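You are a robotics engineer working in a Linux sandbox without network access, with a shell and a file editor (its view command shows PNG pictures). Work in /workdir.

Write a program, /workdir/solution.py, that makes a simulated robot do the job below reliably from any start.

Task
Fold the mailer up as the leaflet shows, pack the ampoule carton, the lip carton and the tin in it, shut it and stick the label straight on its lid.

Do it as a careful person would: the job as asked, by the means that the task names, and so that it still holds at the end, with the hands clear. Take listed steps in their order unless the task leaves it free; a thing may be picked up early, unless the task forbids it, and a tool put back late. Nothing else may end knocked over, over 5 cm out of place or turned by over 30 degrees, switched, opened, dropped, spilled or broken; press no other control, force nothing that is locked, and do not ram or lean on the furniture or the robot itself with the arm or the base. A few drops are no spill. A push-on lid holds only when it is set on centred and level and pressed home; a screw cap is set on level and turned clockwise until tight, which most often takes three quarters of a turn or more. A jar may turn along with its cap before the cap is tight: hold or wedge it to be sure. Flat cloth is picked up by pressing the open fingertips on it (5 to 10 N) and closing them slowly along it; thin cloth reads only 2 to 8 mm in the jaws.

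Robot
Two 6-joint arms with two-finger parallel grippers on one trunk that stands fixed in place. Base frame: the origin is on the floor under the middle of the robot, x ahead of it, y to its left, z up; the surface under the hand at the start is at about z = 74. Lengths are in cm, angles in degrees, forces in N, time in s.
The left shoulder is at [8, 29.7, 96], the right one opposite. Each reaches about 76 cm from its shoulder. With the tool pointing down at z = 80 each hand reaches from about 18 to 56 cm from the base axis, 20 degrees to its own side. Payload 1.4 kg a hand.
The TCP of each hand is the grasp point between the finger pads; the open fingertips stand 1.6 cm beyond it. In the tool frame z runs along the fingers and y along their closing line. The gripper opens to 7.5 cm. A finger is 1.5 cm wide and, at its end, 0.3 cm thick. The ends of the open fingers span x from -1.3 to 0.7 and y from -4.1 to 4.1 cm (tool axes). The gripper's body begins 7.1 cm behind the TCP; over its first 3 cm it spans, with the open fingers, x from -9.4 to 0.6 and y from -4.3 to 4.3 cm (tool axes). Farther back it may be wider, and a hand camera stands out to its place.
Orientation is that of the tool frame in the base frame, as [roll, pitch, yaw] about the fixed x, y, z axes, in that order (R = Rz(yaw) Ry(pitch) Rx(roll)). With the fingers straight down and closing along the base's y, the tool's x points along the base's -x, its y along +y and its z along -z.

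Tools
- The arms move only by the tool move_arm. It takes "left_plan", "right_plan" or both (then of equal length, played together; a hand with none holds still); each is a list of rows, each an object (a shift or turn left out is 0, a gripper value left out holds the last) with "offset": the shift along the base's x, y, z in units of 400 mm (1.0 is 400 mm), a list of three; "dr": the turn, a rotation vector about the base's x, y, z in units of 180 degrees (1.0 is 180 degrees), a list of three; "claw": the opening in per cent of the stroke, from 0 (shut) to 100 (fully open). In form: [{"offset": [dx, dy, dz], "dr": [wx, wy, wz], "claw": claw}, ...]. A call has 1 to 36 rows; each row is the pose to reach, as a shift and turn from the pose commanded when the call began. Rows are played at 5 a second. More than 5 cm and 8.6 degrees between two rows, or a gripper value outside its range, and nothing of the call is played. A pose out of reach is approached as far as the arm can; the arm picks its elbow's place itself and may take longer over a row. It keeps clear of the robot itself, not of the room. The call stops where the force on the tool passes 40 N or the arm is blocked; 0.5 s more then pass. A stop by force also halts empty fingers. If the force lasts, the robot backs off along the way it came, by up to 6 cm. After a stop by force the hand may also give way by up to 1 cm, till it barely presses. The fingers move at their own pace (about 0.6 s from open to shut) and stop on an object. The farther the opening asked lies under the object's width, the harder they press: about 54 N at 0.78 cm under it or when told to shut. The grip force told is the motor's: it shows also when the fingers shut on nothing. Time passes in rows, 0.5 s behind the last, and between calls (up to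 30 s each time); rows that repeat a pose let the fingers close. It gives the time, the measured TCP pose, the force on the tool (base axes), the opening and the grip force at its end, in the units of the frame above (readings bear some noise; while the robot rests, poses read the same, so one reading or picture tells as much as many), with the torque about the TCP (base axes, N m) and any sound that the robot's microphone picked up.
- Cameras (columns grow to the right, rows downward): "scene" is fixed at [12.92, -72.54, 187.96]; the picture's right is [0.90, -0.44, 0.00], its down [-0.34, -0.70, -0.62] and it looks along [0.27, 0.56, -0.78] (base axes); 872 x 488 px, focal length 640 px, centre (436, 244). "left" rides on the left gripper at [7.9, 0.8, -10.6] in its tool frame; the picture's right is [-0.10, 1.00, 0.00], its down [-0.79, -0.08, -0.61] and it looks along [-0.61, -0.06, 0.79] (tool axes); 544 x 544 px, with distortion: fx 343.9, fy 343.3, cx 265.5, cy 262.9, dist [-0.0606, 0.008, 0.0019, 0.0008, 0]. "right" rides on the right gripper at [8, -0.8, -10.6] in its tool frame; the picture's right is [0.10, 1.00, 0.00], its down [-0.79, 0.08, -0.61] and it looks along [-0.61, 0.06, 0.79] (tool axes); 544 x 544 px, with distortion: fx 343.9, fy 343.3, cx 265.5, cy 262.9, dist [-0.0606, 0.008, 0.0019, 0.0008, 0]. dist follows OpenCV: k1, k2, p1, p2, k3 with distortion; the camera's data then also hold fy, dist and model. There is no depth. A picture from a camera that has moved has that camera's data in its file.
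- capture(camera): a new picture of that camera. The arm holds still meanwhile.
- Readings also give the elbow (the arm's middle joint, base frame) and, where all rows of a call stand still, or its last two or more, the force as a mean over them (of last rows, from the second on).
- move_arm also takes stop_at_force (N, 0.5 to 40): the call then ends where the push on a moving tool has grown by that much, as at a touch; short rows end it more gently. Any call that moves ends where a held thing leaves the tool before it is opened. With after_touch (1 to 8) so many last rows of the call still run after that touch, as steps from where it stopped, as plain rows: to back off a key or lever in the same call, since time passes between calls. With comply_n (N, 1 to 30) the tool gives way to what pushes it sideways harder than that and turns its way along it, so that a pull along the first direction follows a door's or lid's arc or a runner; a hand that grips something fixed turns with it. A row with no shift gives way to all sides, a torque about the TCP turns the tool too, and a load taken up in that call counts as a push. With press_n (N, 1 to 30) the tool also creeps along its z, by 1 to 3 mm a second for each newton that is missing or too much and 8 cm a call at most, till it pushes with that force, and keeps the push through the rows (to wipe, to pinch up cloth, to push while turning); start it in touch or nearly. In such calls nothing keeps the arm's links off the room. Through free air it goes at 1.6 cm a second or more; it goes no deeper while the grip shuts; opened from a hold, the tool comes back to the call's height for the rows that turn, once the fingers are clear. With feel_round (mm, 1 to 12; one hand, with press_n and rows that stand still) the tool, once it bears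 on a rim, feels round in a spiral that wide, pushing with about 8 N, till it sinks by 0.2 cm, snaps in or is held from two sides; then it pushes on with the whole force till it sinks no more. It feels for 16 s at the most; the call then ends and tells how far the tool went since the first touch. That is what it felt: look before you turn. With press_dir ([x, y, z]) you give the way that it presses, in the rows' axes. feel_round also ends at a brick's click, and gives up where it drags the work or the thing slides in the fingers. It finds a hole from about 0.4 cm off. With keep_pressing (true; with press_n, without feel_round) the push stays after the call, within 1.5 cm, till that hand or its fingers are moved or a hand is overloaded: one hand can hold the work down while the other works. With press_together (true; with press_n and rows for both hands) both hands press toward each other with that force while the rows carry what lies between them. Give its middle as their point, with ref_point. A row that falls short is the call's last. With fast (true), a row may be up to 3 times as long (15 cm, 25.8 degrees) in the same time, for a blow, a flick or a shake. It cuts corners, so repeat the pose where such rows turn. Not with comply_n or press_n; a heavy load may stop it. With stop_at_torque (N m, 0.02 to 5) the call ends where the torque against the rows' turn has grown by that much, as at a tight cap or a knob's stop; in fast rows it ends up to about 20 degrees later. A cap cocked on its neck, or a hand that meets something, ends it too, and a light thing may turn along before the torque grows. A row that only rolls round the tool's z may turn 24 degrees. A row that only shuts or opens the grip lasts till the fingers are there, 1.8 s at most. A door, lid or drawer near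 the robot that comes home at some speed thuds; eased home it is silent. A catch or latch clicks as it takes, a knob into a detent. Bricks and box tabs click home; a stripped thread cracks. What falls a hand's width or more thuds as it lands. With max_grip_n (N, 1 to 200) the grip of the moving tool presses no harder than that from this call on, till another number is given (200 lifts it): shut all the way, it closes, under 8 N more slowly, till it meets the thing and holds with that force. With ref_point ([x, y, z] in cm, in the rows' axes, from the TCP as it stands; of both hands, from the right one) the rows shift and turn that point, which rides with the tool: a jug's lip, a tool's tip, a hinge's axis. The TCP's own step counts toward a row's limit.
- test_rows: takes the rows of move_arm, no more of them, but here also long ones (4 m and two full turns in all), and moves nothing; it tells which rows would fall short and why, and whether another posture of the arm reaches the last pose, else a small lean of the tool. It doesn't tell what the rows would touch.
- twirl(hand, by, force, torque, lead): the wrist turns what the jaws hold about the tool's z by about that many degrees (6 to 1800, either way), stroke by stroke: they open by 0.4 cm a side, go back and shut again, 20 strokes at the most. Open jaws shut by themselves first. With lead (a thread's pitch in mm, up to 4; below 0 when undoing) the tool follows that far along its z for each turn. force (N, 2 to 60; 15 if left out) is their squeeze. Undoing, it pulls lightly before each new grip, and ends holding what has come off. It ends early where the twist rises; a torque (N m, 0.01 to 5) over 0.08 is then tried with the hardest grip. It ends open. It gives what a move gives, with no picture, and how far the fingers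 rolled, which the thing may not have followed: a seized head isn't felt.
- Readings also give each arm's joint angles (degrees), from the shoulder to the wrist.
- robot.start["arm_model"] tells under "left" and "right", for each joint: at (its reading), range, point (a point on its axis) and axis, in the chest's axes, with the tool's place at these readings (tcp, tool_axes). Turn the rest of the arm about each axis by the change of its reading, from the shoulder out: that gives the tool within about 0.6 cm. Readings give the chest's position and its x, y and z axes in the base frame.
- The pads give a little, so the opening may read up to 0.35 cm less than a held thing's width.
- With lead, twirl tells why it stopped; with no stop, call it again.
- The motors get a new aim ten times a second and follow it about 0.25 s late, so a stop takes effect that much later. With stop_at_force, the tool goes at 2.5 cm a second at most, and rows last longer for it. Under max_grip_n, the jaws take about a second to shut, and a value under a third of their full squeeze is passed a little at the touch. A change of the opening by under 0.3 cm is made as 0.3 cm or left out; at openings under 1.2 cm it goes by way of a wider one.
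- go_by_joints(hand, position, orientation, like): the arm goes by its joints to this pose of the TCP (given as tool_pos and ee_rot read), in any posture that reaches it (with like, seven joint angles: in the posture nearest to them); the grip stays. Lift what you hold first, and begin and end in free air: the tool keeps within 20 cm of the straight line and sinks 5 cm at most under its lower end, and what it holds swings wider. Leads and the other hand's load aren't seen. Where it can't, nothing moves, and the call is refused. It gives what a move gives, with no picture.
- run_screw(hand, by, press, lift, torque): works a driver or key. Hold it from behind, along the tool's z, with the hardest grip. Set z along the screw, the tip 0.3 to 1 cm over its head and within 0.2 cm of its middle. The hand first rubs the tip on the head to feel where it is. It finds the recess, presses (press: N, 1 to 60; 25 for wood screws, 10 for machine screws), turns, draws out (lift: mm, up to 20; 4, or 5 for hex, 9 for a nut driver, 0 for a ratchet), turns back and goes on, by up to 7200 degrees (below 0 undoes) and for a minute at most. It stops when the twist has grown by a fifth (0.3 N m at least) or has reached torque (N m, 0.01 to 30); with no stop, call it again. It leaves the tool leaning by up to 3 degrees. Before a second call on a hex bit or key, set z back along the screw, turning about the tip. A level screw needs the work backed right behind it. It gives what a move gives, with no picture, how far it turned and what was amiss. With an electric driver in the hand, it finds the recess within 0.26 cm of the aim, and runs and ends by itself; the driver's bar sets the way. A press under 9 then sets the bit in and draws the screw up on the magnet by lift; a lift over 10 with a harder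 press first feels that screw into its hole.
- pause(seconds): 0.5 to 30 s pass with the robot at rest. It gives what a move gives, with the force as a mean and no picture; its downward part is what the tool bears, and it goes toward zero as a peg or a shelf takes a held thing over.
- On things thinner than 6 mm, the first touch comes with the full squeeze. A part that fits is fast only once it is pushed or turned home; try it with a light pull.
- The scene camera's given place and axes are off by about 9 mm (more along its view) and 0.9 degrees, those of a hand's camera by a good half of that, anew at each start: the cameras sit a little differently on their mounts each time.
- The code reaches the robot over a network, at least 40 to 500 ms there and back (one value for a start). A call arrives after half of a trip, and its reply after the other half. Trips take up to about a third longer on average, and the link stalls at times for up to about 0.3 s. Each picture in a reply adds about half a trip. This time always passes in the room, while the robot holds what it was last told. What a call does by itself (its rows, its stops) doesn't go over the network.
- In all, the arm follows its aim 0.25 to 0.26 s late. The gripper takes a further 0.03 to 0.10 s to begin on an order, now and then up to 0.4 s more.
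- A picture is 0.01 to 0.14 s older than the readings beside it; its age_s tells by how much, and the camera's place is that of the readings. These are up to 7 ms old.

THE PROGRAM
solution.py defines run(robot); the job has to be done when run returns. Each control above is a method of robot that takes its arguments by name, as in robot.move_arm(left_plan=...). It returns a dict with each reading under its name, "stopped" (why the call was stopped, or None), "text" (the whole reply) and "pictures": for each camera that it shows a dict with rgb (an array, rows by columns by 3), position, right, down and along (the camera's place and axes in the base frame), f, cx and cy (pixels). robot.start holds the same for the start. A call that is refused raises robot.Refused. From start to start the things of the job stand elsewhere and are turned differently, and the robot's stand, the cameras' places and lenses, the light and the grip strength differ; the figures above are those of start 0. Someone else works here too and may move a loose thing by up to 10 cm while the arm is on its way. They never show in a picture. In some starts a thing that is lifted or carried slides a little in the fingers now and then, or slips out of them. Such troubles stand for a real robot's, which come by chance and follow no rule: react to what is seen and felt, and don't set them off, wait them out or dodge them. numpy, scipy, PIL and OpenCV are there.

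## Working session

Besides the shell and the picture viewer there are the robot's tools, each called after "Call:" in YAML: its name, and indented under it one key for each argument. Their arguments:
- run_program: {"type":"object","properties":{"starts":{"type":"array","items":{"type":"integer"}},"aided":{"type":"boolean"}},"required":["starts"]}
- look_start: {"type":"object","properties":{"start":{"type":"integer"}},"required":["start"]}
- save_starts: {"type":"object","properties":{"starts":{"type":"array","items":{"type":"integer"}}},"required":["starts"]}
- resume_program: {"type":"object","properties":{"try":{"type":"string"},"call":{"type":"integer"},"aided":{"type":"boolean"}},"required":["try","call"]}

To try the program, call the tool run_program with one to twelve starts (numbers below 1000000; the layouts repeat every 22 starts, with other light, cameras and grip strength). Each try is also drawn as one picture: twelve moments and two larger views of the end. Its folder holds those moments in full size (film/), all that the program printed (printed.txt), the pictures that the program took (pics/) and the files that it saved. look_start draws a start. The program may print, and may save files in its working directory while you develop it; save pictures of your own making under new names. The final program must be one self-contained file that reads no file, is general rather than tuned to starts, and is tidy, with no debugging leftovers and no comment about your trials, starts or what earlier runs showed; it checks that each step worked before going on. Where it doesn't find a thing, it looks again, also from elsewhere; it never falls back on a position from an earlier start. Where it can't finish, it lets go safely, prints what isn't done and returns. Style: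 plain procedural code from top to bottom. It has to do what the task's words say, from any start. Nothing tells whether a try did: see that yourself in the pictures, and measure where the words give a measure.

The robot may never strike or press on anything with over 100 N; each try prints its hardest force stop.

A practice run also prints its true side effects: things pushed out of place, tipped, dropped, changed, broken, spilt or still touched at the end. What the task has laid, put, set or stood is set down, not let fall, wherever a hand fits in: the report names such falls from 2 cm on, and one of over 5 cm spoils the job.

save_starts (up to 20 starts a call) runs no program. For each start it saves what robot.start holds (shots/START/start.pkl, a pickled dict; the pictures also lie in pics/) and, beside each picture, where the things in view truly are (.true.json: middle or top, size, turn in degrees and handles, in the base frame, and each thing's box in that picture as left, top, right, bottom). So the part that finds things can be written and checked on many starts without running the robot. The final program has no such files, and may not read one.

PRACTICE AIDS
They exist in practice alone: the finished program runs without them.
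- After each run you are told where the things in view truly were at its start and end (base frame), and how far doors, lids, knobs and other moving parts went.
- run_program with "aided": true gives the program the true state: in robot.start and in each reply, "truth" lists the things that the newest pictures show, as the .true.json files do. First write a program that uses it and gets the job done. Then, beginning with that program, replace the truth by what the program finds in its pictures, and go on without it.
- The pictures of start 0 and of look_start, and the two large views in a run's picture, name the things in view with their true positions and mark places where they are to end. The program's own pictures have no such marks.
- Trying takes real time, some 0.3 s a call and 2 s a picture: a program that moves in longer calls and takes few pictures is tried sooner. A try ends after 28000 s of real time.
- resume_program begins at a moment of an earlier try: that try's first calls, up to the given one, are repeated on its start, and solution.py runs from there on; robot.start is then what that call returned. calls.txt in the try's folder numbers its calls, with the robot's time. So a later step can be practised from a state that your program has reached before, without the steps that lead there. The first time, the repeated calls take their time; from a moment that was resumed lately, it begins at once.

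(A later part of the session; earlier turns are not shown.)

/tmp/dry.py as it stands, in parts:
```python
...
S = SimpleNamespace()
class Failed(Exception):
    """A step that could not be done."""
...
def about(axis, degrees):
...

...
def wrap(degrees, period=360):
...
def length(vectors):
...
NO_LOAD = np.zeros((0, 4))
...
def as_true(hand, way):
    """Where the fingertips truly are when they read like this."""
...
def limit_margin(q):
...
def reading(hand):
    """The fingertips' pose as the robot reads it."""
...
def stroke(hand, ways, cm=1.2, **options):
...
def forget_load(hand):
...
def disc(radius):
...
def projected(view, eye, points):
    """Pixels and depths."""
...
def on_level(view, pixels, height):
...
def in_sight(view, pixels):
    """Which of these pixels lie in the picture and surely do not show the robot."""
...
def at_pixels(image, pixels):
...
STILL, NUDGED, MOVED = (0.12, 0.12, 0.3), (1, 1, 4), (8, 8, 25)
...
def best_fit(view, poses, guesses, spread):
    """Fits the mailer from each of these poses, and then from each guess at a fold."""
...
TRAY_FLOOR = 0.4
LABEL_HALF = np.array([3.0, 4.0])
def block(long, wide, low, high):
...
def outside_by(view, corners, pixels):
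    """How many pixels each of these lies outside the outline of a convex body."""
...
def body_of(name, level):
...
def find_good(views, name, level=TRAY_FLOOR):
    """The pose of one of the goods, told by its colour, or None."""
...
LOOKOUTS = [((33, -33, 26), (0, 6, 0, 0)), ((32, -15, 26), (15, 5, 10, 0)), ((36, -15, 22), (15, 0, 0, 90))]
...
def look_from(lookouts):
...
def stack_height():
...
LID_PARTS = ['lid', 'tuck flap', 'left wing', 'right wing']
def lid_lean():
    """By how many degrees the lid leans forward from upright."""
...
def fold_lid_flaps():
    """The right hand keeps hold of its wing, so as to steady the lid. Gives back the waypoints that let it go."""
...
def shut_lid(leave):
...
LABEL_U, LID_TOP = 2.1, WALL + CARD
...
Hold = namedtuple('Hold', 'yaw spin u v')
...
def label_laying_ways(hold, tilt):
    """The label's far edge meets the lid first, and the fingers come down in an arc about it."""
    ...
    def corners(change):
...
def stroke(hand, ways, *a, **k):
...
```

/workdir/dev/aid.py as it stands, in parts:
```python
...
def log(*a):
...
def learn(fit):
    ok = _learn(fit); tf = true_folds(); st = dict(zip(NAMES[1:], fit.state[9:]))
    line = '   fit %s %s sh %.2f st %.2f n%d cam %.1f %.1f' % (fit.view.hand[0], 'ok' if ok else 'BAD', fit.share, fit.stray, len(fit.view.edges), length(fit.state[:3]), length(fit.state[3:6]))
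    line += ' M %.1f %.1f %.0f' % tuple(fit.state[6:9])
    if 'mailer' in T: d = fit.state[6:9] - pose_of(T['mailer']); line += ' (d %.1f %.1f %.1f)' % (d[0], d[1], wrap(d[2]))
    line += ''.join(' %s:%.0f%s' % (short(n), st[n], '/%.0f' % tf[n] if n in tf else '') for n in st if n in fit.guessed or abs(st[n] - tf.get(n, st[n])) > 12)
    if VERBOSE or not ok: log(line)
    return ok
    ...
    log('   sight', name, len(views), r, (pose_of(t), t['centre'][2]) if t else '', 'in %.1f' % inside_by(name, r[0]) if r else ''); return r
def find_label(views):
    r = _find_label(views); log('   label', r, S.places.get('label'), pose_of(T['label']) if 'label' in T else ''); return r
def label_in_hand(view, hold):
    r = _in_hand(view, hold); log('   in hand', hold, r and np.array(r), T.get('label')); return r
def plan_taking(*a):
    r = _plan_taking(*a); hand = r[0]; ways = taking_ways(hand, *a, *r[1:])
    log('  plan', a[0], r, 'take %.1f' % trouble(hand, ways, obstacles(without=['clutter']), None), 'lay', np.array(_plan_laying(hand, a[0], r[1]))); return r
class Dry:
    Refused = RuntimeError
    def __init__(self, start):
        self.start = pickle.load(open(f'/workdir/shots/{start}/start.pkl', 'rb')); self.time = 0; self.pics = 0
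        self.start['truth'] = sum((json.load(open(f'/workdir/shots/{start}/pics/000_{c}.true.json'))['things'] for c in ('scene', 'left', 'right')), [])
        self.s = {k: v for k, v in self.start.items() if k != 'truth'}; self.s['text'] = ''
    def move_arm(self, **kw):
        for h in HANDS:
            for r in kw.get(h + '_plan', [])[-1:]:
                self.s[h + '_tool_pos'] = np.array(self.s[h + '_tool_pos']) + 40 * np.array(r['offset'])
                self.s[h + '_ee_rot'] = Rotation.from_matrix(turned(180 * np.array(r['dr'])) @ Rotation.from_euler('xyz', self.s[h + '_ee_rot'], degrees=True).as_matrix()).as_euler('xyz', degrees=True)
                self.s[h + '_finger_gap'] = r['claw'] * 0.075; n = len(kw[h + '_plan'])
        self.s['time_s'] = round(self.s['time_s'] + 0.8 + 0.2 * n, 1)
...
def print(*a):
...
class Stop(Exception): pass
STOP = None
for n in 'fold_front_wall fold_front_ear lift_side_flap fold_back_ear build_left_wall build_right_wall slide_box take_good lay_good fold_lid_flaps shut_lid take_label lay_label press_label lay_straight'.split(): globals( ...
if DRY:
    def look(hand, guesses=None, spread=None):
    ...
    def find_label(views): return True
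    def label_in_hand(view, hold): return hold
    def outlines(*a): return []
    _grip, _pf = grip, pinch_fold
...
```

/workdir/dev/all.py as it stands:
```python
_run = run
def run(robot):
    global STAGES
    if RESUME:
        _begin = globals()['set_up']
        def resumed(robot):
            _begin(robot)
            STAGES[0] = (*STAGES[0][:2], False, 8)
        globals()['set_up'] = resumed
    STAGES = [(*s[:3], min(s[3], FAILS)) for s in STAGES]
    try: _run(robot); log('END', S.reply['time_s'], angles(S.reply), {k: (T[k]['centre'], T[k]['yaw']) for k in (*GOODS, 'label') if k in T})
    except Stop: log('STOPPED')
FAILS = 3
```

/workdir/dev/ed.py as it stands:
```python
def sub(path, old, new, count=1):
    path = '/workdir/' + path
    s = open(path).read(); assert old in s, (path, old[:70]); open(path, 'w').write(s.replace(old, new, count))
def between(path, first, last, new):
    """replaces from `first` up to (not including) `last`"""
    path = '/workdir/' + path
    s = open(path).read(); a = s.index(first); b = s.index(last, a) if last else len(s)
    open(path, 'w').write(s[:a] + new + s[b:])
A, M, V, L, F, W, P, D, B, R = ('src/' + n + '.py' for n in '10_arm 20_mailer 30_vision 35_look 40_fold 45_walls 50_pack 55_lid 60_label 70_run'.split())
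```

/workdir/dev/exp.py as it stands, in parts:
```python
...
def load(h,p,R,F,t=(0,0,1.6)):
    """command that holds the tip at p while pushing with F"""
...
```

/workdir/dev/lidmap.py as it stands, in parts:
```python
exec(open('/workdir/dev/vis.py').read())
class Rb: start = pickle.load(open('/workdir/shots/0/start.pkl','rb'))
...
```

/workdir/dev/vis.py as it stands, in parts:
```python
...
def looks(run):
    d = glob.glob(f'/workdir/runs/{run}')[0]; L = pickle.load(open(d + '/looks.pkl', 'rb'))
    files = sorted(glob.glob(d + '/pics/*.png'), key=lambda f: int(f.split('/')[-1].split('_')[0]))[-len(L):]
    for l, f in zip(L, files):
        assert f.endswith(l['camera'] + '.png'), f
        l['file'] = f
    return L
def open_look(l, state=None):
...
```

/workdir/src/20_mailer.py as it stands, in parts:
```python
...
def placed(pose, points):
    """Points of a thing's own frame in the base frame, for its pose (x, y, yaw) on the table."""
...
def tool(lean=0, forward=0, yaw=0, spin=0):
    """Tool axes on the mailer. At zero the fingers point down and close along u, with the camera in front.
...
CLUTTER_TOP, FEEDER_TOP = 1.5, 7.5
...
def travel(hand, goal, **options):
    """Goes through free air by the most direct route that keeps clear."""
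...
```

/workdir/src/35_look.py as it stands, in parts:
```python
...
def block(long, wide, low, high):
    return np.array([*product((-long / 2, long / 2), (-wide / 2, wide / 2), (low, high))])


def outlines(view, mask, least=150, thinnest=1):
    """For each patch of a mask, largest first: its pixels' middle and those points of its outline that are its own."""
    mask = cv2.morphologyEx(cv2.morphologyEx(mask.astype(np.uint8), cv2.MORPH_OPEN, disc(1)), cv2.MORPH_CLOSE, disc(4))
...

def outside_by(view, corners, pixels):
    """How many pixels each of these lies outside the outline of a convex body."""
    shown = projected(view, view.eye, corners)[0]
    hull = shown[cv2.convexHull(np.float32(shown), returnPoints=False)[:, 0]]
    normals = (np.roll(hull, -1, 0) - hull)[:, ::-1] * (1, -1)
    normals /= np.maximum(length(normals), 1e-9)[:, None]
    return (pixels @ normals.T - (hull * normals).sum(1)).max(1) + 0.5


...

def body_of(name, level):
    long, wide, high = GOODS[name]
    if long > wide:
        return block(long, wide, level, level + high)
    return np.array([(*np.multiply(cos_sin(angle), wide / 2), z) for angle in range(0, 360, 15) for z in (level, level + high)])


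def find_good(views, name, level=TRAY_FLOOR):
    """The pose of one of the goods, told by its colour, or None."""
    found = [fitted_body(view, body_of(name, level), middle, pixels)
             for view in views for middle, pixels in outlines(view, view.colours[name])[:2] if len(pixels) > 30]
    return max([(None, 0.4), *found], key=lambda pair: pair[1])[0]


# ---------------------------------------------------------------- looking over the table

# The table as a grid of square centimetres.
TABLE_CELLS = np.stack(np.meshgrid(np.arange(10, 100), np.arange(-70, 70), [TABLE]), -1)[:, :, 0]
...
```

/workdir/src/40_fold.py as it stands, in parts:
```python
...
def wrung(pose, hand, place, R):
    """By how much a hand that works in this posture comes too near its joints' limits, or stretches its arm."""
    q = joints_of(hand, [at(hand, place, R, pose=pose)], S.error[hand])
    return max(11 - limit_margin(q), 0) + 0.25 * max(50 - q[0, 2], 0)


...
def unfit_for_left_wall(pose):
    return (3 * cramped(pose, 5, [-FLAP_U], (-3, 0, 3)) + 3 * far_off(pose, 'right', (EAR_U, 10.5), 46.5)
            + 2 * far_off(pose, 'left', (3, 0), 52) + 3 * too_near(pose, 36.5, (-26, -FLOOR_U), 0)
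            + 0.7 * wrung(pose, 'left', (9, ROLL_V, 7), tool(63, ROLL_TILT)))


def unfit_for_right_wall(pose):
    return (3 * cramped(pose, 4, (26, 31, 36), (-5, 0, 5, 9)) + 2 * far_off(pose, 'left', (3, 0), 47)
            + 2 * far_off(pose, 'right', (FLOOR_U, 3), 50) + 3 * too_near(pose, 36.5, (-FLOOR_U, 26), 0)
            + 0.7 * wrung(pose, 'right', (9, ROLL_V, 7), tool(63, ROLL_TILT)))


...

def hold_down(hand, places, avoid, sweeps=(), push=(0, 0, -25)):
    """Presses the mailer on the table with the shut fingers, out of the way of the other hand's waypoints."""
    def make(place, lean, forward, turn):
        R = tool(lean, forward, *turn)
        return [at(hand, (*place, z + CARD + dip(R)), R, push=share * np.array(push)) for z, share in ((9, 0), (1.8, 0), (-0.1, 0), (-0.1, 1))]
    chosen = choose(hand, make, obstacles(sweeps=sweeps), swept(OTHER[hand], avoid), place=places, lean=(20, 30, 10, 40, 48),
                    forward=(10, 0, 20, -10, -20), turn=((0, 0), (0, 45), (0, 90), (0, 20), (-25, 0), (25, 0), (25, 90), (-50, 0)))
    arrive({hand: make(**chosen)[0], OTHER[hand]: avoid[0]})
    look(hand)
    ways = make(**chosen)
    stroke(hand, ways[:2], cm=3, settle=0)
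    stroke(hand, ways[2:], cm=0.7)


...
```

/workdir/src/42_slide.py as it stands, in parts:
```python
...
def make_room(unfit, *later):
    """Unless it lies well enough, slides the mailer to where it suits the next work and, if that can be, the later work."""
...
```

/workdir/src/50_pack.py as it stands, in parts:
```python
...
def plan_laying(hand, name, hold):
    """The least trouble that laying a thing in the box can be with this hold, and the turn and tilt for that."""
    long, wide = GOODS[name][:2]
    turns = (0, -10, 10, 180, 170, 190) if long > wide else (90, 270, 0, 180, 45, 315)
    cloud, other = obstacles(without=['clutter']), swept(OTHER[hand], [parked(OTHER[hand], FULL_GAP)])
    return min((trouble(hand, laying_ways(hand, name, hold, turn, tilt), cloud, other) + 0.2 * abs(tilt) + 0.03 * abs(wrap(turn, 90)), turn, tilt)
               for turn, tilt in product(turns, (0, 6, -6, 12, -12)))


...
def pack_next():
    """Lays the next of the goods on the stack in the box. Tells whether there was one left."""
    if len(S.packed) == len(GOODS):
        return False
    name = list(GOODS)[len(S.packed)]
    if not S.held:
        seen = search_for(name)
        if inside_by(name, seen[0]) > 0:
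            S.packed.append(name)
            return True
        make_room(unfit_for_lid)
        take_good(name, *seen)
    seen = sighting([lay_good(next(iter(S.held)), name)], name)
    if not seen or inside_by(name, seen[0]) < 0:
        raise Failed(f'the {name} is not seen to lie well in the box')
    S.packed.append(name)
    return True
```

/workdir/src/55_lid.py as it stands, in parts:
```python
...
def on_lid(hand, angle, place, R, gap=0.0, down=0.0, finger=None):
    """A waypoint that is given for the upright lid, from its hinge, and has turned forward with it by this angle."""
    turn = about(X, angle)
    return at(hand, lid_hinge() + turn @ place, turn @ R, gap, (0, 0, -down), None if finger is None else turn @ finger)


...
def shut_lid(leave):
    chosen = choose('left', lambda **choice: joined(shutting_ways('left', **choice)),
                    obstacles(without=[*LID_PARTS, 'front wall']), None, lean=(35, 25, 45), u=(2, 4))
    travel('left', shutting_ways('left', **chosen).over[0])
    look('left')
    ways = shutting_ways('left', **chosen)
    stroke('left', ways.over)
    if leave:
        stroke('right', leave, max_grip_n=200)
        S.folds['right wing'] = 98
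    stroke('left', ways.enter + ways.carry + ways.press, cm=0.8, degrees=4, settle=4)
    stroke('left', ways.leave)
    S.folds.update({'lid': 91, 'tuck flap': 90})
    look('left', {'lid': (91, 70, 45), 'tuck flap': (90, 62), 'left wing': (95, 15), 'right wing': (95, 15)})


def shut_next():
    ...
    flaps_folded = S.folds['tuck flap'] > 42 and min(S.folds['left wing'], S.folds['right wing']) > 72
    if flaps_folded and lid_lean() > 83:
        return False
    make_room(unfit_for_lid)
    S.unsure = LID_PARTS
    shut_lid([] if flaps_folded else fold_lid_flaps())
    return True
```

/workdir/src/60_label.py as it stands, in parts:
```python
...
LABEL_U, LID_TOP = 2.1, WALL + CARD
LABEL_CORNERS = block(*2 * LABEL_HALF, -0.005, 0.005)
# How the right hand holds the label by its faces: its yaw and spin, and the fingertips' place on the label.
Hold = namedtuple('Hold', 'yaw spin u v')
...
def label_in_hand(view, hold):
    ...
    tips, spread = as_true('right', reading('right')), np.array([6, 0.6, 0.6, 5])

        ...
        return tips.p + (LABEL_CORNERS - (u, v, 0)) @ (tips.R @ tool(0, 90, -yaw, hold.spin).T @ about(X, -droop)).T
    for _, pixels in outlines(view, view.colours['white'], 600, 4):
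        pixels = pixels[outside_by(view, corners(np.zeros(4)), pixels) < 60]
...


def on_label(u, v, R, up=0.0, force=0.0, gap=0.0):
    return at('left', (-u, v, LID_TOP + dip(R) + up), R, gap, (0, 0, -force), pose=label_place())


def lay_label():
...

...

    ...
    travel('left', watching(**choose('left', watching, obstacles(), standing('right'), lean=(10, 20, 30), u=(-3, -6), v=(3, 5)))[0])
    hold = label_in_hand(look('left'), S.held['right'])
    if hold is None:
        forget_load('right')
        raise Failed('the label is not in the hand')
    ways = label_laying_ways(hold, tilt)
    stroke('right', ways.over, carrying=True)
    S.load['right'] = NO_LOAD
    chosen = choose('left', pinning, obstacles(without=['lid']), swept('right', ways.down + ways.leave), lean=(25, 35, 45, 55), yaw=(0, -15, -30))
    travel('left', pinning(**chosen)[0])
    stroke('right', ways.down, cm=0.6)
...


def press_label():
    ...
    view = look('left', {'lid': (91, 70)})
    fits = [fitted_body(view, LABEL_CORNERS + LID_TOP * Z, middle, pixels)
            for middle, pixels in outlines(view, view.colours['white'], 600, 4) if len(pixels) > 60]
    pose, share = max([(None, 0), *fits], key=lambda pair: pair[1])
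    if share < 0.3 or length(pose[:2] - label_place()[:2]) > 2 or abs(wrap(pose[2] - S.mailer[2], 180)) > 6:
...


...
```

View /workdir/v/a.png

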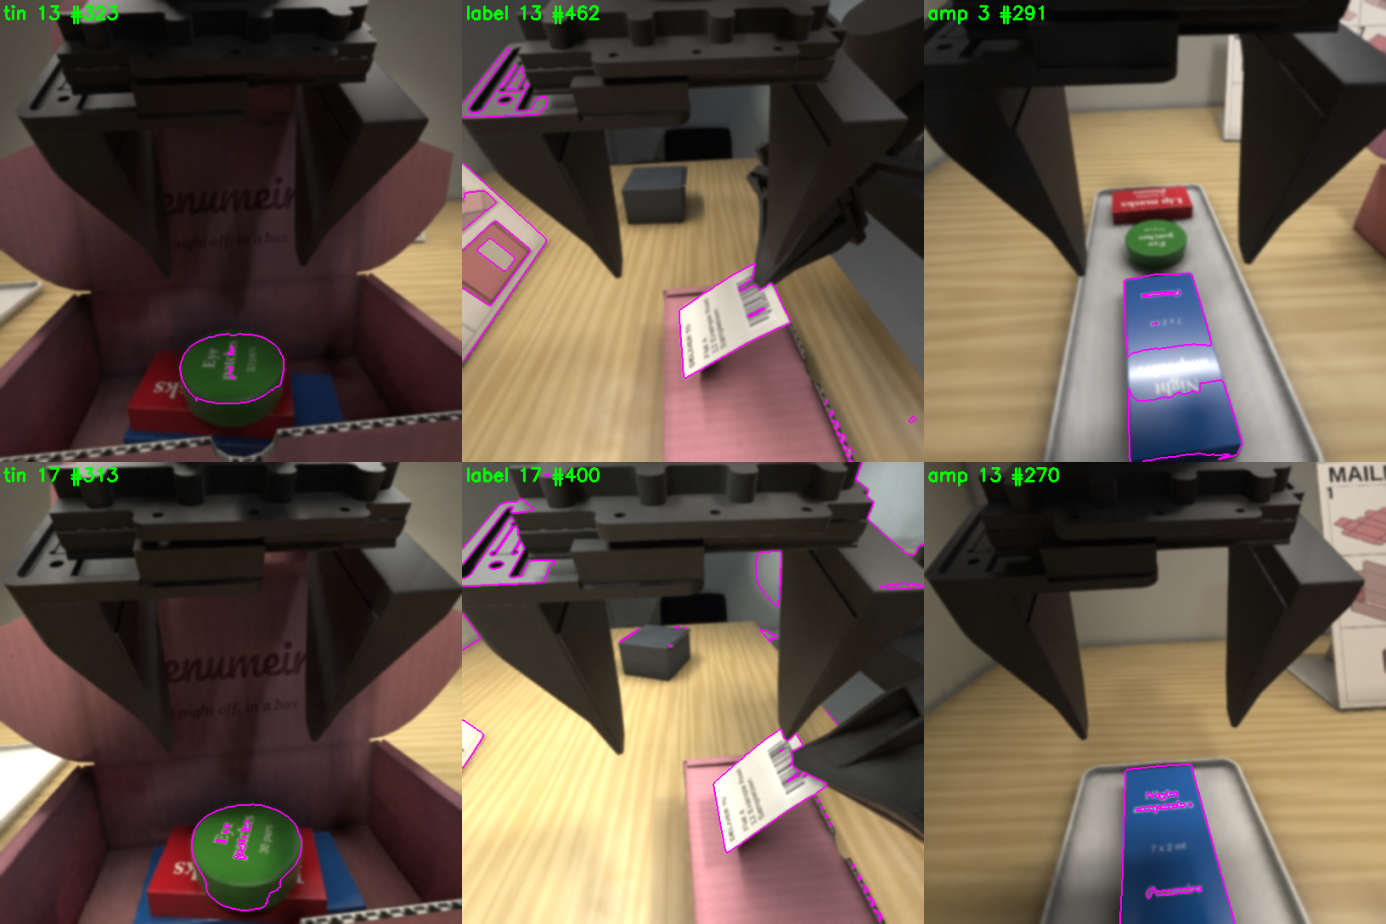

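```bash
cd /workdir && python3 - <<'EOF'
exec(open('dev/ed.py').read())
between(L, "def outlines(", "def outside_by", '''def patches(mask, least=150, thinnest=1):
    """The outlines of the patches in a mask, largest first."""
    mask = cv2.morphologyEx(cv2.morphologyEx(mask.astype(np.uint8), cv2.MORPH_OPEN, disc(1)), cv2.MORPH_CLOSE, disc(4))
    cv2.drawContours(mask, cv2.findContours(mask, cv2.RETR_EXTERNAL, cv2.CHAIN_APPROX_NONE)[0], -1, 1, cv2.FILLED)
    contours = cv2.findContours(cv2.morphologyEx(mask, cv2.MORPH_OPEN, disc(thinnest)), cv2.RETR_EXTERNAL, cv2.CHAIN_APPROX_NONE)[0]
    return [c[:, 0].astype(float) for c in sorted(contours, key=cv2.contourArea, reverse=True) if cv2.contourArea(c) > least]


''')
between(L, "def outside_by(", "def find_label", '''def outside_of(corners, pixels):
    """How many pixels each of these lies outside the convex hull of the corners."""
    hull = corners[cv2.convexHull(np.float32(corners), returnPoints=False)[:, 0]]
    normals = (np.roll(hull, -1, 0) - hull)[:, ::-1] * (1, -1)
    normals /= np.maximum(length(normals), 1e-9)[:, None]
    return (pixels @ normals.T - (hull * normals).sum(1)).max(1) + 0.5


def own_outline(view, patch):
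    """The points of a patch's outline that may be a convex body's own, and not those of print, glare or what hides it."""
    return patch[(outside_of(patch, patch) > -2) & in_sight(view, patch)]


def misses_of(view, corners, pixels):
    """How many pixels each of these lies off a convex body's outline. The body's sides may be too dark to tell."""
    shown = projected(view, view.eye, corners)[0]
    return np.maximum(outside_of(shown, pixels), 0) + np.minimum(outside_of(shown[1::2], pixels), 0)


def fitted_body(view, corners, patch):
    """The pose on the table of a convex body with this outline, and the share of a whole outline that bears it out.

    The corners are listed in pairs: one of the underside, and the one above it.
    """
    pixels, place = own_outline(view, patch), on_level(view, patch.mean(0)[None], corners[1, 2])[0]
    if len(pixels) < 30:
        return None, 0
    slack = max(2.2, 0.2 * view.f / length(place - view.eye[0]))

    def misses(pose):
        return misses_of(view, placed(pose, corners), pixels) * 2.2 / slack
    fits = [least_squares(misses, (*place[:2], yaw), x_scale=(1, 1, 10), loss='soft_l1', max_nfev=20) for yaw in (0, 45, 90, 135)]
    pose = least_squares(misses, min(fits, key=lambda fit: fit.cost).x, x_scale=(1, 1, 10), loss='cauchy', max_nfev=20).x
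    whole = cv2.arcLength(cv2.convexHull(np.float32(projected(view, view.eye, placed(pose, corners))[0])), True)
    return pose, ((abs(misses(pose)) < 2.2).sum() - (misses(pose) > 5).sum()) / (0.9 * whole)


''')
between(L, "def find_label(", "def body_of", '''def find_label(views):
    """The label is a white rectangle at the feeder's height, with the dark feeder round it. It faces the robot."""
    found = [(0.35, None)]
    inside, around = ([(u, v, FEEDER_TOP) for u, v in spots] for spots in (product((-2, 0, 2), (0, 2, 3)), product((-4.3, 4.3), (1, 3, 5.5))))
    for view in views:
        for patch in patches(view.colours['white'], 600, 6)[:8]:
            pose, share = fitted_body(view, LABEL_CORNERS + FEEDER_TOP * Z, patch)
            if share > 0.35:
                pose[2] = wrap(pose[2] + 90, 180) - 90
                light, dark = (np.median(at_pixels(view.bright, projected(view, view.eye, placed(pose, spots))[0])) for spots in (inside, around))
                if dark < 0.6 * light:
                    found.append((share, pose))
    pose = max(found, key=lambda pair: pair[0])[1]
    if pose is not None:
        S.places.update(label=pose, feeder=np.r_[placed(pose, (0, 4.3, 0))[:2], pose[2]])
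    return pose is not None


''')
between(L, "def find_good(", "# ---------------------------------------------------------------- looking over", '''def find_good(views, name, level=TRAY_FLOOR):
    """The pose of one of the goods, told by its colour, or None. Glare may part it in two."""
    found = [(None, 0.4)]
    for view in views:
        parts = patches(view.colours[name])[:2]
        found += [fitted_body(view, body_of(name, level), patch) for patch in parts + [np.vstack(parts) for _ in parts[1:]]]
    return max(found, key=lambda pair: pair[1])[0]


''')
sub(L, '''(-wide / 2, wide / 2), (low, high))])
''', '''(-wide / 2, wide / 2), (low, high))])


LABEL_CORNERS = block(*2 * LABEL_HALF, -0.005, 0.005)
''')
sub(B, "LABEL_CORNERS = block(*2 * LABEL_HALF, -0.005, 0.005)\n", "")
between(B, "    for _, pixels in outlines(view", "def on_label", '''
    def misses(change, pixels):
        return misses_of(view, corners(change), pixels)
    for patch in patches(view.colours['white'], 600, 4):
        pixels = own_outline(view, patch)
        pixels = pixels[misses(np.zeros(4), pixels) < 60]
        if len(pixels) > 80:
            change = least_squares(lambda change: np.r_[misses(change, pixels), 4 * change / spread], np.zeros(4),
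                                   x_scale=spread, loss='soft_l1').x
            if (abs(misses(change, pixels)) < 4).mean() > 0.6:
                return Hold(hold.yaw + change[0], hold.spin, hold.u + change[1], hold.v + change[2])
    return None


''')
sub(B, '''    hold = label_in_hand(look('left'), S.held['right'])''', '''    S.load['right'] = NO_LOAD
    hold = label_in_hand(look('left'), S.held['right'])''')
sub(B, '''    S.load['right'] = NO_LOAD
    chosen''', '''    chosen''')
between(B, "    fits = [fitted_body(view, LABEL_CORNERS + LID_TOP", "    pose, share = max(", '''    fits = [fitted_body(view, LABEL_CORNERS + LID_TOP * Z, patch) for patch in patches(view.colours['white'], 600, 4)]
''')
sub('dev/aid.py', "def outlines(*a)", "def patches(*a)")
EOF
cat > dev/goods_check.py <<'EOF'
exec(open('/workdir/dev/vis.py').read())
import re
for run in sys.argv[1:]:
    L=looks(run); txt=open(glob.glob(f'/workdir/runs/{run}')[0]+'/log.txt').read()
    print(run)
    for n,kind,name in re.findall(r'== (\d+)_(take_good|lay_good_left|lay_label|take_label)_?(\S*)', txt):
        ls=[l for l in L if l['call']>int(n)]; name=name.replace('_',' ')
        l=ls[1 if kind=='lay_good_left' else 0]; v=open_look(l)
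        if 'good' in kind:
            t=l['truth'][name]; level=TRAY_FLOOR if kind=='take_good' else stack_height()
            parts=patches(v.colours[name])[:2]
            fs=[fitted_body(v, body_of(name, level), p) for p in parts+[np.vstack(parts) for _ in parts[1:]]]
            p,s=max(fs,key=lambda f:f[1])
            print(' ',kind,name,'d %.1f %.1f %.1f'%(p[0]-t['centre'][0],p[1]-t['centre'][1],wrap(p[2]-t['yaw'],90)), [round(f[1],2) for f in fs], 'Md', (S.mailer[:2]-l['truth']['mailer']['centre'][:2]).round(1))
        elif kind=='take_label': print(' ',kind,find_label([v]),S.places['label'],l['truth']['label']['centre'],l['truth']['label']['yaw'])
        else:
            S.load['right']=NO_LOAD; learn(best_fit(v,[S.mailer],{},NUDGED)); h=Hold(*S.held['right']); r=label_in_hand(v,h); print(' ',kind,np.array(h),r and np.array(r),l['truth']['label'])
            tips=as_true('right',reading('right'))
            for h in (h,r):
                if h: Rl=tips.R @ tool(0,90,-h.yaw,h.spin).T @ about(X,-5); print('    centre',tips.p-Rl@[h.u,h.v,0],'yaw',np.degrees(np.arctan2(Rl[1,0],Rl[0,0])),'tilt',np.degrees(np.arccos(Rl[2,2])))
EOF
python3 dev/goods_check.py 072_start13 072_start17 072_start3
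```

```text
072_start13
  take_good ampoule carton d -0.8 0.0 0.1 [np.float64(0.7)] Md [-0.3  0. ]
  lay_good_left ampoule carton d -0.3 -0.0 0.1 [np.float64(0.71)] Md [-0.2  0.2]
  take_good lip carton d -0.7 0.0 0.8 [np.float64(1.04)] Md [-0.3  0.1]
  lay_good_left lip carton d -0.2 0.0 -0.6 [np.float64(1.03), np.float64(0.37), np.float64(0.28)] Md [-0.1  0.2]
  take_good tin d -0.6 0.1 -25.4 [np.float64(0.85)] Md [-0.2  0.1]
  lay_good_left tin d -0.1 0.0 6.6 [np.float64(0.81)] Md [-0.2  0.1]
  take_label True [ 45.64 -43.34 -93.58] [46.1, -43.4, 81.5] -93.0
  lay_label [ 20.   -90.     0.58  -2.7 ] [ 19.12 -90.     0.53  -2.97] {'name': 'label', 'centre': [42.6, -2.8, 86.0], 'size': [6.0, 8.0, 0.0], 'yaw': -87.0, 'tilt': 36, 'foot_top_z': [83.7, 88.3]}
    centre [42.17 -2.86 86.2 ] yaw -88.17579627308953 tilt 35.354364106684166
    centre [42.38 -2.86 86.05] yaw -87.41734602765769 tilt 35.35512722343554
  take_label False [ 45.64 -43.36 -93.81] [39.3, -47.1, 87.7] 1.0
  take_label False [ 45.64 -43.36 -93.81] [39.5, -47.1, 87.7] 1.0
  take_label False [ 45.64 -43.36 -93.81] [39.4, -47.2, 87.8] 1.0
072_start17
  take_good ampoule carton d -0.3 0.3 0.5 [np.float64(0.74)] Md [-0.2  0.3]
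  lay_good_left ampoule carton d -0.1 0.2 0.3 [np.float64(0.74)] Md [0.9 0.3]
  take_good lip carton d -0.2 0.1 0.7 [np.float64(1.03)] Md [0.  0.2]
  lay_good_left lip carton d -0.0 0.2 -0.9 [np.float64(1.06), np.float64(-0.06), np.float64(-0.05)] Md [0.2 0.4]
  take_good tin d -0.2 0.2 42.5 [np.float64(0.82)] Md [-0.1  0.2]
  lay_good_left tin d -0.2 0.2 -27.1 [np.float64(0.83)] Md [-0.   0.1]
  take_label True [  46.86  -43.06 -114.39] [47.2, -43.5, 81.5] -115.0
  lay_label [-20.    90.    -0.58  -2.7 ] [-19.1   90.    -0.18  -2.97] {'name': 'label', 'centre': [41.5, 1.2, 86.4], 'size': [6.0, 8.0, 0.0], 'yaw': -89.0, 'tilt': 46, 'foot_top_z': [83.5, 89.2]}
    centre [41.37  1.26 87.04] yaw -88.71251765186153 tilt 45.377246816119126
    centre [41.55  1.62 86.84] yaw -89.39688976921687 tilt 45.377151282878394
  take_label False [  46.81  -43.17 -114.84] [41.4, -40.0, 88.2] -179.0
  take_label False [  46.81  -43.17 -114.84] [41.4, -40.1, 88.1] -179.0
  take_label False [  46.81  -43.17 -114.84] [41.7, -39.8, 87.7] -179.0
072_start3
  take_good ampoule carton d -0.2 0.1 0.5 [np.float64(0.12), np.float64(0.41), np.float64(0.7)] Md [0. 0.]
  take_good ampoule carton d -0.2 0.1 0.6 [np.float64(0.11), np.float64(0.4), np.float64(0.68)] Md [-0.2  0.1]
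  take_good ampoule carton d -0.2 0.1 0.6 [np.float64(0.12), np.float64(0.4), np.float64(0.66)] Md [-0.1  0.1]
  take_good ampoule carton d -0.2 0.1 0.6 [np.float64(0.12), np.float64(0.41), np.float64(0.7)] Md [-0.1  0.1]
```

```bash
cd /workdir && python3 - <<'EOF'
exec(open('dev/ed.py').read())
sub(D, "gap, (0, 0, -down), None if finger is None else turn @ finger)", "gap, (0, 0, -down), finger)")
sub(D, '''    look('left', {'lid': (91, 70, 45), 'tuck flap': (90, 62), 'left wing': (95, 15), 'right wing': (95, 15)})''',
'''    S.unsure = ['lid']
    look('left', {'lid': (91, 70, 45)})''')
sub(D, "lid_lean() > 83", "lid_lean() > 78")
sub(D, '''    S.unsure = LID_PARTS
    shut_lid([] if flaps_folded else fold_lid_flaps())''', '''    S.unsure = LID_PARTS if lid_lean() < 45 else ['lid']
    shut_lid([] if flaps_folded else fold_lid_flaps())''')
sub(D, '''    stroke('left', ways.enter + ways.carry + ways.press, cm=0.8, degrees=4, settle=4)''', '''    S.unsure = ['lid']
    stroke('left', ways.enter + ways.carry + ways.press, cm=0.8, degrees=4, settle=4)''')
sub(D, '''    S.unsure = ['lid']
    look('left', {'lid': (91, 70, 45)})''', '''    look('left', {'lid': (91, 70, 45)})''')
sub(F, "return max(11 - limit_margin(q), 0) + 0.25 * max(50 - q[0, 2], 0)", "return max(12 - limit_margin(q), 0) ** 2 / 7 + 0.25 * max(50 - q[0, 2], 0)")
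sub(F, "+ 0.7 * wrung(pose, 'left'", "+ wrung(pose, 'left'")
sub(F, "+ 0.7 * wrung(pose, 'right'", "+ wrung(pose, 'right'")
sub(P, "0.03 * abs(wrap(turn, 90))", "0.25 * abs(wrap(turn, 45))")
sub(B, '''    if hold is None:
        forget_load('right')
        raise Failed('the label is not in the hand')
    ways = label_laying_ways(hold, tilt)
''', '''    if hold is None:
        if find_label(look_from(LOOKOUTS[:1])):
            forget_load('right')
            raise Failed('the label stayed on the feeder')
        travel('right', ways.over[0])
    else:
        ways = label_laying_ways(hold, tilt)
''')
EOF
for s in 13 17 3 0; do echo "--- $s"; grep -E "TEXT|choose|TRAVEL|BAD|true_up" runs/072_start$s/log.txt | cut -c1-200 | head -14; done
```

```text
--- 13
   TEXT stopped in row 4 (right hand): the force on the tool passed its limit at 40 N (the readings are from after the stop); the commanded pose is now the measured one [] [0.1, 0.7, -0.7] [-1.3, 0.3,
#167 true_up r tip 10.6 9.5 8.0 err 0.4 0.2 -0.5 F 1 -5 -2 g4.0 | 38.6,-13.7,-89 t0 liw:18 lwT:5 rbe:96 rfe:93
   TEXT  ['heard: click, click'] [-2.3, 1.8, 25.0] [2.2, -0.6, 6.4]
   TEXT  ['heard: click, click'] [0.7, -0.8, 9.9] [-2.6, 2.6, 23.3]
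#268 true_up l tip 23.1 20.0 9.0 err 0.0 0.4 0.1 F -1 1 1 g7.18 | 38.5,3.2,-80 t0 lbe:90 rbe:90 rfe:90 riw:89 row:90 rwT:90
#276 true_up l tip -0.1 -0.5 9.9 err -0.3 -0.1 -0.2 F 2 -2 -1 g5.16 | 38.5,3.2,-80 t0 bw:89 fw:89 lfe:90 liw:90 low:90 lwT:89 riw:89 rwT:90
#298 true_up l tip 10.1 -0.4 10.6 err 0.1 0.1 0.1 F -2 2 0 g3.53 | 38.6,3.1,-80 t0 bw:90 fw:89 lbe:90 lfe:90 liw:90 low:90 lwT:89
#317 true_up l tip -0.2 0.7 9.5 err -0.2 0.0 -0.1 F 3 -2 0 g5.45 | 39.0,0.2,-90 t0 bw:90 fw:89 liw:91 lwT:88 rfe:90 riw:89 row:90 rwT:90
#331 true_up l tip 14.7 -7.0 26.1 err -0.1 -0.0 0.1 F -0 3 1 g7.5 | 39.0,0.2,-90 t0 fw:89 lbe:90 lfe:90 liw:91 low:90 lwT:88
  choose hold_side_wall l {'forward': 34, 'lean': 5} cost 22.8 margin 41 q3 125 strain 12 room -0.2 (0.1s) cloud -0.2 ball 43 row 3/7 at [-8. -4.  8.] table 6.6 beam 4.3 arm 26.1
#518 true_up r tip 25.4 -11.2 20.0 err -0.2 0.0 0.0 F -1 3 2 g7.46 | 41.8,-1.1,-88 t0 lfe:90 liw:93 low:90 lwT:87 rfe:90 riw:90 rlW:103 row:90 rwT:90
--- 17
   fit l BAD sh 0.21 st 0.69 n288 cam 0.0 0.2 M 39.3 -9.3 -70 (d -0.0 0.5 -0.1)
   TEXT stopped in row 3 (left hand): the held thing left the tool; the commanded pose is now the measured one [] [1.0, -1.5, -0.1] [-0.2, 0.3, 0.4]
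   TEXT stopped in row 1 (left hand): the held thing left the tool; the commanded pose is now the measured one [] [-0.7, -0.2, -0.5] [0.4, 0.0, 2.0]
   TEXT  ['heard: click, click'] [-3.8, 2.9, 27.4] [-1.8, -1.4, 15.6]
#198 true_up r tip 19.4 -7.7 19.6 err 0.0 -0.2 -0.4 F -1 -2 -3 g3.04 | 38.5,-8.2,-90 t0 bw:86 fw:88 lbe:90 lfe:90 liw:89 low:90 lwT:90
   TEXT stopped in row 4 (left hand): the force on the tool passed its limit at 40 N (the readings are from after the stop); the commanded pose is now the measured one [] [2.0, -1.4, 1.7] [-1.2, -1.7,
   TEXT stopped in row 4 (left hand): the force on the tool passed its limit at 40 N (the readings are from after the stop); the commanded pose is now the measured one [] [1.4, -1.8, 2.0] [2.1, 0.2, -
#235 true_up l tip 10.0 -0.0 10.6 err 0.0 0.5 0.1 F 3 -2 0 g3.5 | 39.4,3.0,-91 t0 bw:86 fw:88 lbe:90 lfe:90 liw:91 low:90 lwT:89 riw:17 rwT:2
   TEXT  ['heard: click, click'] [-0.8, 0.7, 10.9] [-3.7, -3.7, 25.1]
#269 true_up r tip 18.1 -3.6 21.7 err -0.3 0.2 -0.3 F -1 -0 -1 g7.49 | 39.6,3.1,-90 t0 lbe:90 lfe:90 liw:92 low:90 lwT:88 rwT:94
  TRAVEL left arrive room 0.7 margin 33 cloud 0.7 ball 54 row 0/35 at [ 2.  6. 20.] table 17.3 beam 7.4 arm 15.2
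  TRAVEL right lay_label room 0.5 margin 22 cloud 2.6 ball 55 row 0/31 at [47.  7.  8.] table 10.9 beam 8.5 arm 1.5
  TRAVEL left lay_label room 0.5 margin 5 cloud 12.1 ball 39 row 24/25 at [-1.  1.  7.] table 26.4 beam 15.3 arm 1.5
   TEXT  ['right hand out of reach, approached as far as the arm can: row 4 (row 4: the arm would meet the other arm; short by 0.8 cm and 0.0 degrees)'] [-3.5, 1.8, 0.0] [0.2, -0.7, -2.1]
--- 3
   TEXT stopped in row 4 (left hand): the force on the tool passed its limit at 40 N (the readings are from after the stop); the commanded pose is now the measured one [] [1.0, -0.3, 1.1] [0.9, -0.5, 
#121 true_up l tip 17.2 8.3 8.8 err 0.5 -0.2 -0.2 F -1 3 -2 g0.0 | 36.6,-5.6,-90 t0 rbe:96 rfe:92
   TEXT  ['heard: click, click'] [-0.3, -0.3, 23.5] [-1.5, -0.9, 11.4]
  TRAVEL right arrive room -0.2 margin 3 cloud 3.4 ball 47 row 3/17 at [15.  6. 15.] table 11.4 beam -0.2 arm 7.3
  choose plan_roll r {'tilt': 15} cost 4.8 margin 9 q3 117 strain 0 room 0.3 (0.0s) cloud 0.3 ball 25 row 3/27 at [39.  9.  6.] table 3.0 beam 4.2
   TEXT stopped in row 3 (right hand): the held thing left the tool; the commanded pose is now the measured one [] [0.8, 0.5, 0.2] [-0.3, -0.3, -0.3]
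   TEXT  ['heard: click, click'] [-2.5, 0.4, 15.5] [1.1, -1.6, 25.5]
#265 true_up l tip 27.2 -6.2 26.2 err -0.1 -0.2 0.2 F -0 -1 -2 g7.47 | 38.8,5.6,-89 t0 bw:89 fw:89 rbe:90 rfe:90 riw:91 row:90 rwT:89
#271 true_up r tip 20.6 -7.2 25.9 err -0.1 -0.4 -0.1 F 0 -3 -3 g7.46 | 38.8,5.6,-89 t0 fw:89 lfe:90 liw:91 low:90 lwT:88 rwT:89
--- 0
#24 true_up l tip 16.8 7.8 9.8 err -0.0 0.5 0.7 F -0 -0 -0 g0.0 | 42.0,-1.4,-88 t0 
  choose hold_down l {'place': (4.8, 4.7), 'lean': 48, 'forward': 0, 'turn': (0, 45)} cost 6.7 margin 41 q3 69 strain 22 room 1.1 (2.9s) 
#54 true_up l tip 3.6 -5.9 9.9 err 0.1 -0.0 -0.1 F -2 4 0 g4.05 | 44.1,-0.6,-88 t0 fw:84 lfe:-37 rfe:-37
#121 true_up l tip 17.0 8.6 9.1 err 0.3 0.1 0.1 F 2 -6 -0 g0.0 | 44.1,-0.6,-88 t0 rbe:96 rfe:92
#140 true_up l tip 27.9 -12.9 20.2 err -0.2 -0.1 0.2 F -1 2 1 g0.0 | 44.1,-0.7,-88 t0 fw:85 lbe:95 lfe:92 rbe:96 rfe:92
   TEXT stopped in row 4 (right hand): the force on the tool passed its limit at 40 N (the readings are from after the stop); the commanded pose is now the measured one [] [1.8, -0.7, -0.9] [-2.6, -1.
#176 true_up r tip 10.7 9.2 7.7 err 0.5 0.0 -0.8 F -2 5 -1 g4.03 | 38.4,-3.8,-90 t0 lfe:92 liw:17 lwT:4 rbe:95 rfe:92
#178 true_up l tip 2.4 -0.6 10.1 err -0.6 0.4 0.6 F 1 -2 2 g0.0 | 38.4,-3.8,-90 t0 fw:85 lbe:95 lfe:92 rbe:95 rfe:92
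#198 true_up l tip 26.9 2.7 6.6 err 0.1 -0.5 -0.8 F 2 2 -2 g0.0 | 38.5,-4.0,-91 t0 bw:88 liw:17 lwT:4 rbe:88 rfe:92
   TEXT stopped in row 6 (left hand): the held thing left the tool; the commanded pose is now the measured one ['heard: click, click'] [-0.8, -1.1, 0.9] [0.2, -0.1, 0.1]
   TEXT stopped in row 2 (left hand): the force on the tool passed its limit at 40 N (the readings are from after the stop); the commanded pose is now the measured one [] [0.9, -0.9, 1.7] [0.8, 0.8, 1
#217 true_up l tip 10.2 -0.8 10.2 err 0.2 -0.3 -0.3 F 1 -1 -2 g3.28 | 38.6,-3.4,-92 t0 lbe:90 lfe:90 liw:87 low:90 lwT:93 rbe:88 rfe:92
#219 true_up r tip 23.9 -7.1 19.8 err -0.1 0.1 -0.2 F 1 -1 -3 g3.01 | 38.6,-3.4,-92 t0 bw:88 fw:88 lbe:90 lfe:90 liw:87 low:90 lwT:93
   TEXT stopped in row 4 (left hand): the force on the tool passed its limit at 40 N (the readings are from after the stop); the commanded pose is now the measured one [] [-0.3, 0.3, 1.8] [-0.4, 0.2, 
```

```bash
cd /workdir && awk '/take_good_amp/,/take_good_tin/' runs/072_start17/log.txt | grep -v -E "cap [lr]" | cut -c1-110; awk '/== .*take_label/{f=1} f' runs/072_start17/log.txt | head -22 | cut -c1-150
```

```text
== 271_take_good_ampoule_carton t=521.5
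  plan ampoule carton ('left', (15, 0), 180, 0) take 0.0 lay [ 7.15  0.   12.  ]
   sight ampoule carton 1 (array([ 55.19,  29.63, 185.49]), 0.4) (array([ 55.5,  29.3, -85. ]), 75.2) in -20.8
#275 take_good l tip 26.2 15.7 3.1 err -0.0 -0.0 0.1 F -1 3 1 g7.19 | 39.6,3.1,-90 t0 bw:89 lbe:90 lfe:90 liw:
#276 take_good l tip 26.2 15.8 1.0 err 0.0 0.0 0.1 F -0 0 2 g7.19 | 39.6,3.1,-90 t0 bw:89 lbe:90 lfe:90 liw:92
#277 take_good l tip 26.3 15.6 0.7 err 0.0 -0.1 -0.2 F -1 5 1 g5.15 | 39.6,3.1,-90 t0 bw:89 lbe:90 lfe:90 liw:
#278 take_good l tip 26.3 15.5 9.1 err 0.1 -0.3 -0.3 F 1 1 -2 g5.15 | 39.6,3.1,-90 t0 lbe:90 lfe:90 liw:92 low
== 278_lay_good_left_ampoule_carton t=543.5
   fit l ok sh 0.58 st 0.00 n303 cam 0.0 0.0 M 39.7 3.5 -90 (d 0.1 0.4 0.3)
#281 lay_good l tip 0.2 0.3 2.4 err 0.2 -0.2 -0.1 F -1 -0 0 g5.15 | 39.6,3.1,-90 t0 bw:89 fw:89 lbe:90 lfe:90 
#282 lay_good l tip 0.3 0.2 1.1 err 0.3 -0.5 -0.0 F -0 -1 5 g5.15 | 39.2,3.2,-90 t0 bw:89 fw:89 lbe:90 lfe:90 
#283 lay_good l tip 0.4 0.2 0.9 err 0.4 -0.5 -0.2 F -0 -2 3 g6.01 | 38.8,3.2,-88 t0 bw:89 fw:89 lbe:90 lfe:90 
#284 lay_good l tip -0.2 -0.5 10.7 err -0.2 0.0 0.3 F -2 4 -3 g6.01 | 38.8,3.2,-88 t0 bw:89 fw:89 liw:92 low:9
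   fit l ok sh 0.54 st 0.00 n399 cam 0.0 0.0 M 38.8 3.4 -88 (d 0.0 0.2 -0.1)
   sight ampoule carton 1 (array([39.68,  3.51, 90.27]), 0.3) (array([  39.8,    3.3, -180. ]), 75.1) in 2.3
   sight lip carton 6 (array([37.15, 28.34, 92.42]), 0.4) (array([ 37.5,  28.3, -85. ]), 75.2) in -20.7
== 285_take_good_lip_carton t=559.6
  plan lip carton ('left', (0, 0), 0, 0) take 0.0 lay [  4.88 -10.    12.  ]
  TRAVEL left arrive room 0.7 margin 33 cloud 0.7 ball 54 row 0/35 at [ 2.  6. 20.] table 17.3 beam 7.4 arm 15
   sight lip carton 1 (array([37.25, 28.66, 95.73]), 0.4) (array([ 37.5,  28.3, -85. ]), 75.2) in -21.1
#289 take_good l tip 25.3 -0.8 2.9 err 0.0 -0.1 0.0 F -1 1 3 g6.3 | 38.8,3.2,-88 t0 bw:89 fw:89 lbe:90 lfe:90 
#290 take_good l tip 25.3 -0.9 0.7 err 0.0 -0.1 0.0 F -0 0 1 g6.3 | 38.8,3.2,-88 t0 bw:89 fw:89 lbe:90 lfe:90 
#291 take_good l tip 25.4 -0.9 0.6 err 0.1 -0.2 -0.1 F -1 -4 3 g4.55 | 38.8,3.2,-88 t0 bw:89 fw:89 lbe:90 lfe:
#292 take_good l tip 25.5 -0.7 9.5 err 0.2 -0.0 0.3 F -0 0 -2 g4.55 | 38.8,3.2,-88 t0 lbe:90 lfe:90 liw:92 low
== 292_lay_good_left_lip_carton t=583.5
   fit l ok sh 0.53 st 0.00 n478 cam 0.0 0.0 M 38.8 3.6 -88 (d 0.0 0.4 0.2)
#295 lay_good l tip 0.1 0.5 3.9 err 0.1 -0.1 -0.0 F -2 -1 2 g4.55 | 38.8,3.2,-88 t0 bw:89 fw:89 lbe:90 lfe:90 
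#296 lay_good l tip 0.2 0.2 2.6 err 0.2 -0.5 -0.0 F -2 -0 5 g4.55 | 38.8,3.2,-88 t0 bw:89 fw:89 lbe:90 lfe:90 
#297 lay_good l tip 0.1 0.4 2.6 err 0.1 -0.3 -0.1 F -1 0 4 g5.45 | 38.6,3.2,-89 t0 bw:90 fw:89 lbe:90 lfe:90 l
#298 lay_good l tip 0.1 -0.3 10.5 err -0.1 -0.0 0.2 F 1 1 -3 g5.45 | 38.6,3.2,-89 t0 bw:90 fw:89 liw:92 low:90
   fit l ok sh 0.46 st 0.00 n518 cam 0.0 0.0 M 38.5 3.4 -88 (d -0.1 0.2 0.7)
   sight lip carton 1 (array([39.05,  3.76, 81.08]), 1.9000000000000001) (array([39.1,  3.7, 82. ]), 76.7) in 
   sight tin 6 (array([ 44.54,  28.85, 141.5 ]), 0.4) (array([ 44.8,  28.7, -87. ]), 75.2) in -19.5
== 299_take_good_tin t=599.8
== 390_take_label t=766.2
#393 cap r 41.0,3.0,-89 t0 fw:89 lbe:90 lfe:90 liw:92 llW:92 low:90 lwT:87 l:92 tf:88
   label True [  46.81  -43.17 -114.84] [  47.2  -43.5 -115. ]
#395 take_label r tip 45.4 3.0 7.8 err 0.3 -0.2 0.0 F -1 -2 1 g3.96 | 41.0,3.0,-89 t0 fw:89 lbe:90 lfe:90 liw:92 llW:92 low:90 lwT:87 l:92 tf:88
#396 take_label r tip 45.4 3.1 7.9 err 0.3 -0.1 0.1 F -1 -1 0 g0.03 | 41.0,3.0,-89 t0 fw:89 lbe:90 lfe:90 liw:92 llW:92 low:90 lwT:87 l:92 tf:88
#397 take_label r tip 45.5 3.0 13.8 err 0.4 -0.3 0.3 F -1 2 -3 g0.03 | 41.0,3.0,-89 t0 fw:89 lbe:90 lfe:90 liw:92 llW:92 low:90 lwT:87 l:92 tf:88
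== 397_lay_label t=789.8
  TRAVEL right lay_label room 0.5 margin 22 cloud 2.6 ball 55 row 0/31 at [47.  7.  8.] table 10.9 beam 8.5 arm 1.5
  TRAVEL left lay_label room 0.5 margin 5 cloud 12.1 ball 39 row 24/25 at [-1.  1.  7.] table 26.4 beam 15.3 arm 1.5
#400 cap l 41.0,3.0,-89 t0 bw:91 fw:89 llW:92 lwT:87 l:92 rfe:90 riw:86 rlW:103 row:90 rwT:94 tf:88
   fit l ok sh 0.74 st 0.01 n243 cam 0.0 0.0 M 40.6 3.0 -89 (d -0.4 -0.0 -0.3)
   in hand Hold(yaw=-20, spin=90, u=np.float64(-0.5814342436536368), v=np.float64(-2.7)) None {'name': 'label', 'centre': [41.5, 1.2, 86.4], 'size': [
PRINT Trying again, as the label is not in the hand.
#401 back_off l tip 1.3 5.1 19.9 err 0.0 0.2 0.5 F 2 -4 -0 g7.49 | 41.0,3.0,-89 t0 bw:91 fw:89 llW:92 lwT:87 l:92 rfe:90 riw:86 rlW:103 row:90 rwT:94 
#401 back_off r tip 1.5 -1.3 14.7 err 0.3 -0.2 -0.3 F -6 2 -1 g1.82 | 41.0,3.0,-89 t0 bw:91 fw:89 llW:92 lwT:87 l:92 rfe:90 riw:86 rlW:103 row:90 rwT:
   TEXT  ['right hand out of reach, approached as far as the arm can: row 4 (row 4: the arm would meet the other arm; short by 0.8 cm and 0.0 degrees)
   TEXT  ['right hand out of reach, approached as far as the arm can: row 1 (row 1: the arm would meet the other arm; short by 0.8 cm and 0.0 degrees)
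#403 back_off r tip 1.5 -1.2 19.4 err 0.3 -0.1 -0.6 F -0 -1 -2 g1.82 | 41.0,3.0,-89 t0 bw:91 fw:89 llW:92 lwT:87 l:92 rfe:90 riw:86 rlW:103 row:90 rwT
  TRAVEL left arrive room -1.3 margin 5 cloud 12.2 ball 39 row 0/19 at [-2.  1.  7.] table 26.4 beam 19.7 arm -0.3
#406 cap l 41.0,3.0,-89 t0 lbe:90 lfe:90 liw:92 llW:92 low:90 lwT:87 rfe:90 row:90 rwT:94
#407 cap r 41.0,3.0,-89 t0 lbe:90 lfe:90 liw:92 llW:92 low:90 lwT:87 rfe:90 row:90 rwT:94
#410 cap l 41.0,3.0,-89 t0 fw:89 lbe:90 lfe:90 liw:92 llW:92 low:90 lwT:87 l:92 rfe:90 rwT:94 tf:88
```

```bash
cd /workdir && python3 - <<'EOF'
exec(open('dev/ed.py').read())
sub(F, "sweeps=(), push=(0, 0, -25)):", "sweeps=(), push=(0, 0, -21)):")
sub(P, '''        make_room(unfit_for_lid)
        take_good''', '''        if not S.packed:
            make_room(unfit_for_lid)
        take_good''')
EOF
dev/mk dev/all.py -d 13 | tail -3 | cut -c1-200
```

```text
PRINT The label is not seen to lie straight in its place.
END 667.4  {'ampoule carton': ([54.1, 29.3, 75.2], -88.0), 'lip carton': ([36.1, 29.2, 75.2], -88.0), 'tin': ([43.4, 29.2, 75.2], -90.0), 'label': ([46.1, -43.4, 81.5], -93.0)}
dry ok 667.4 s 297 calls 70 looks
```

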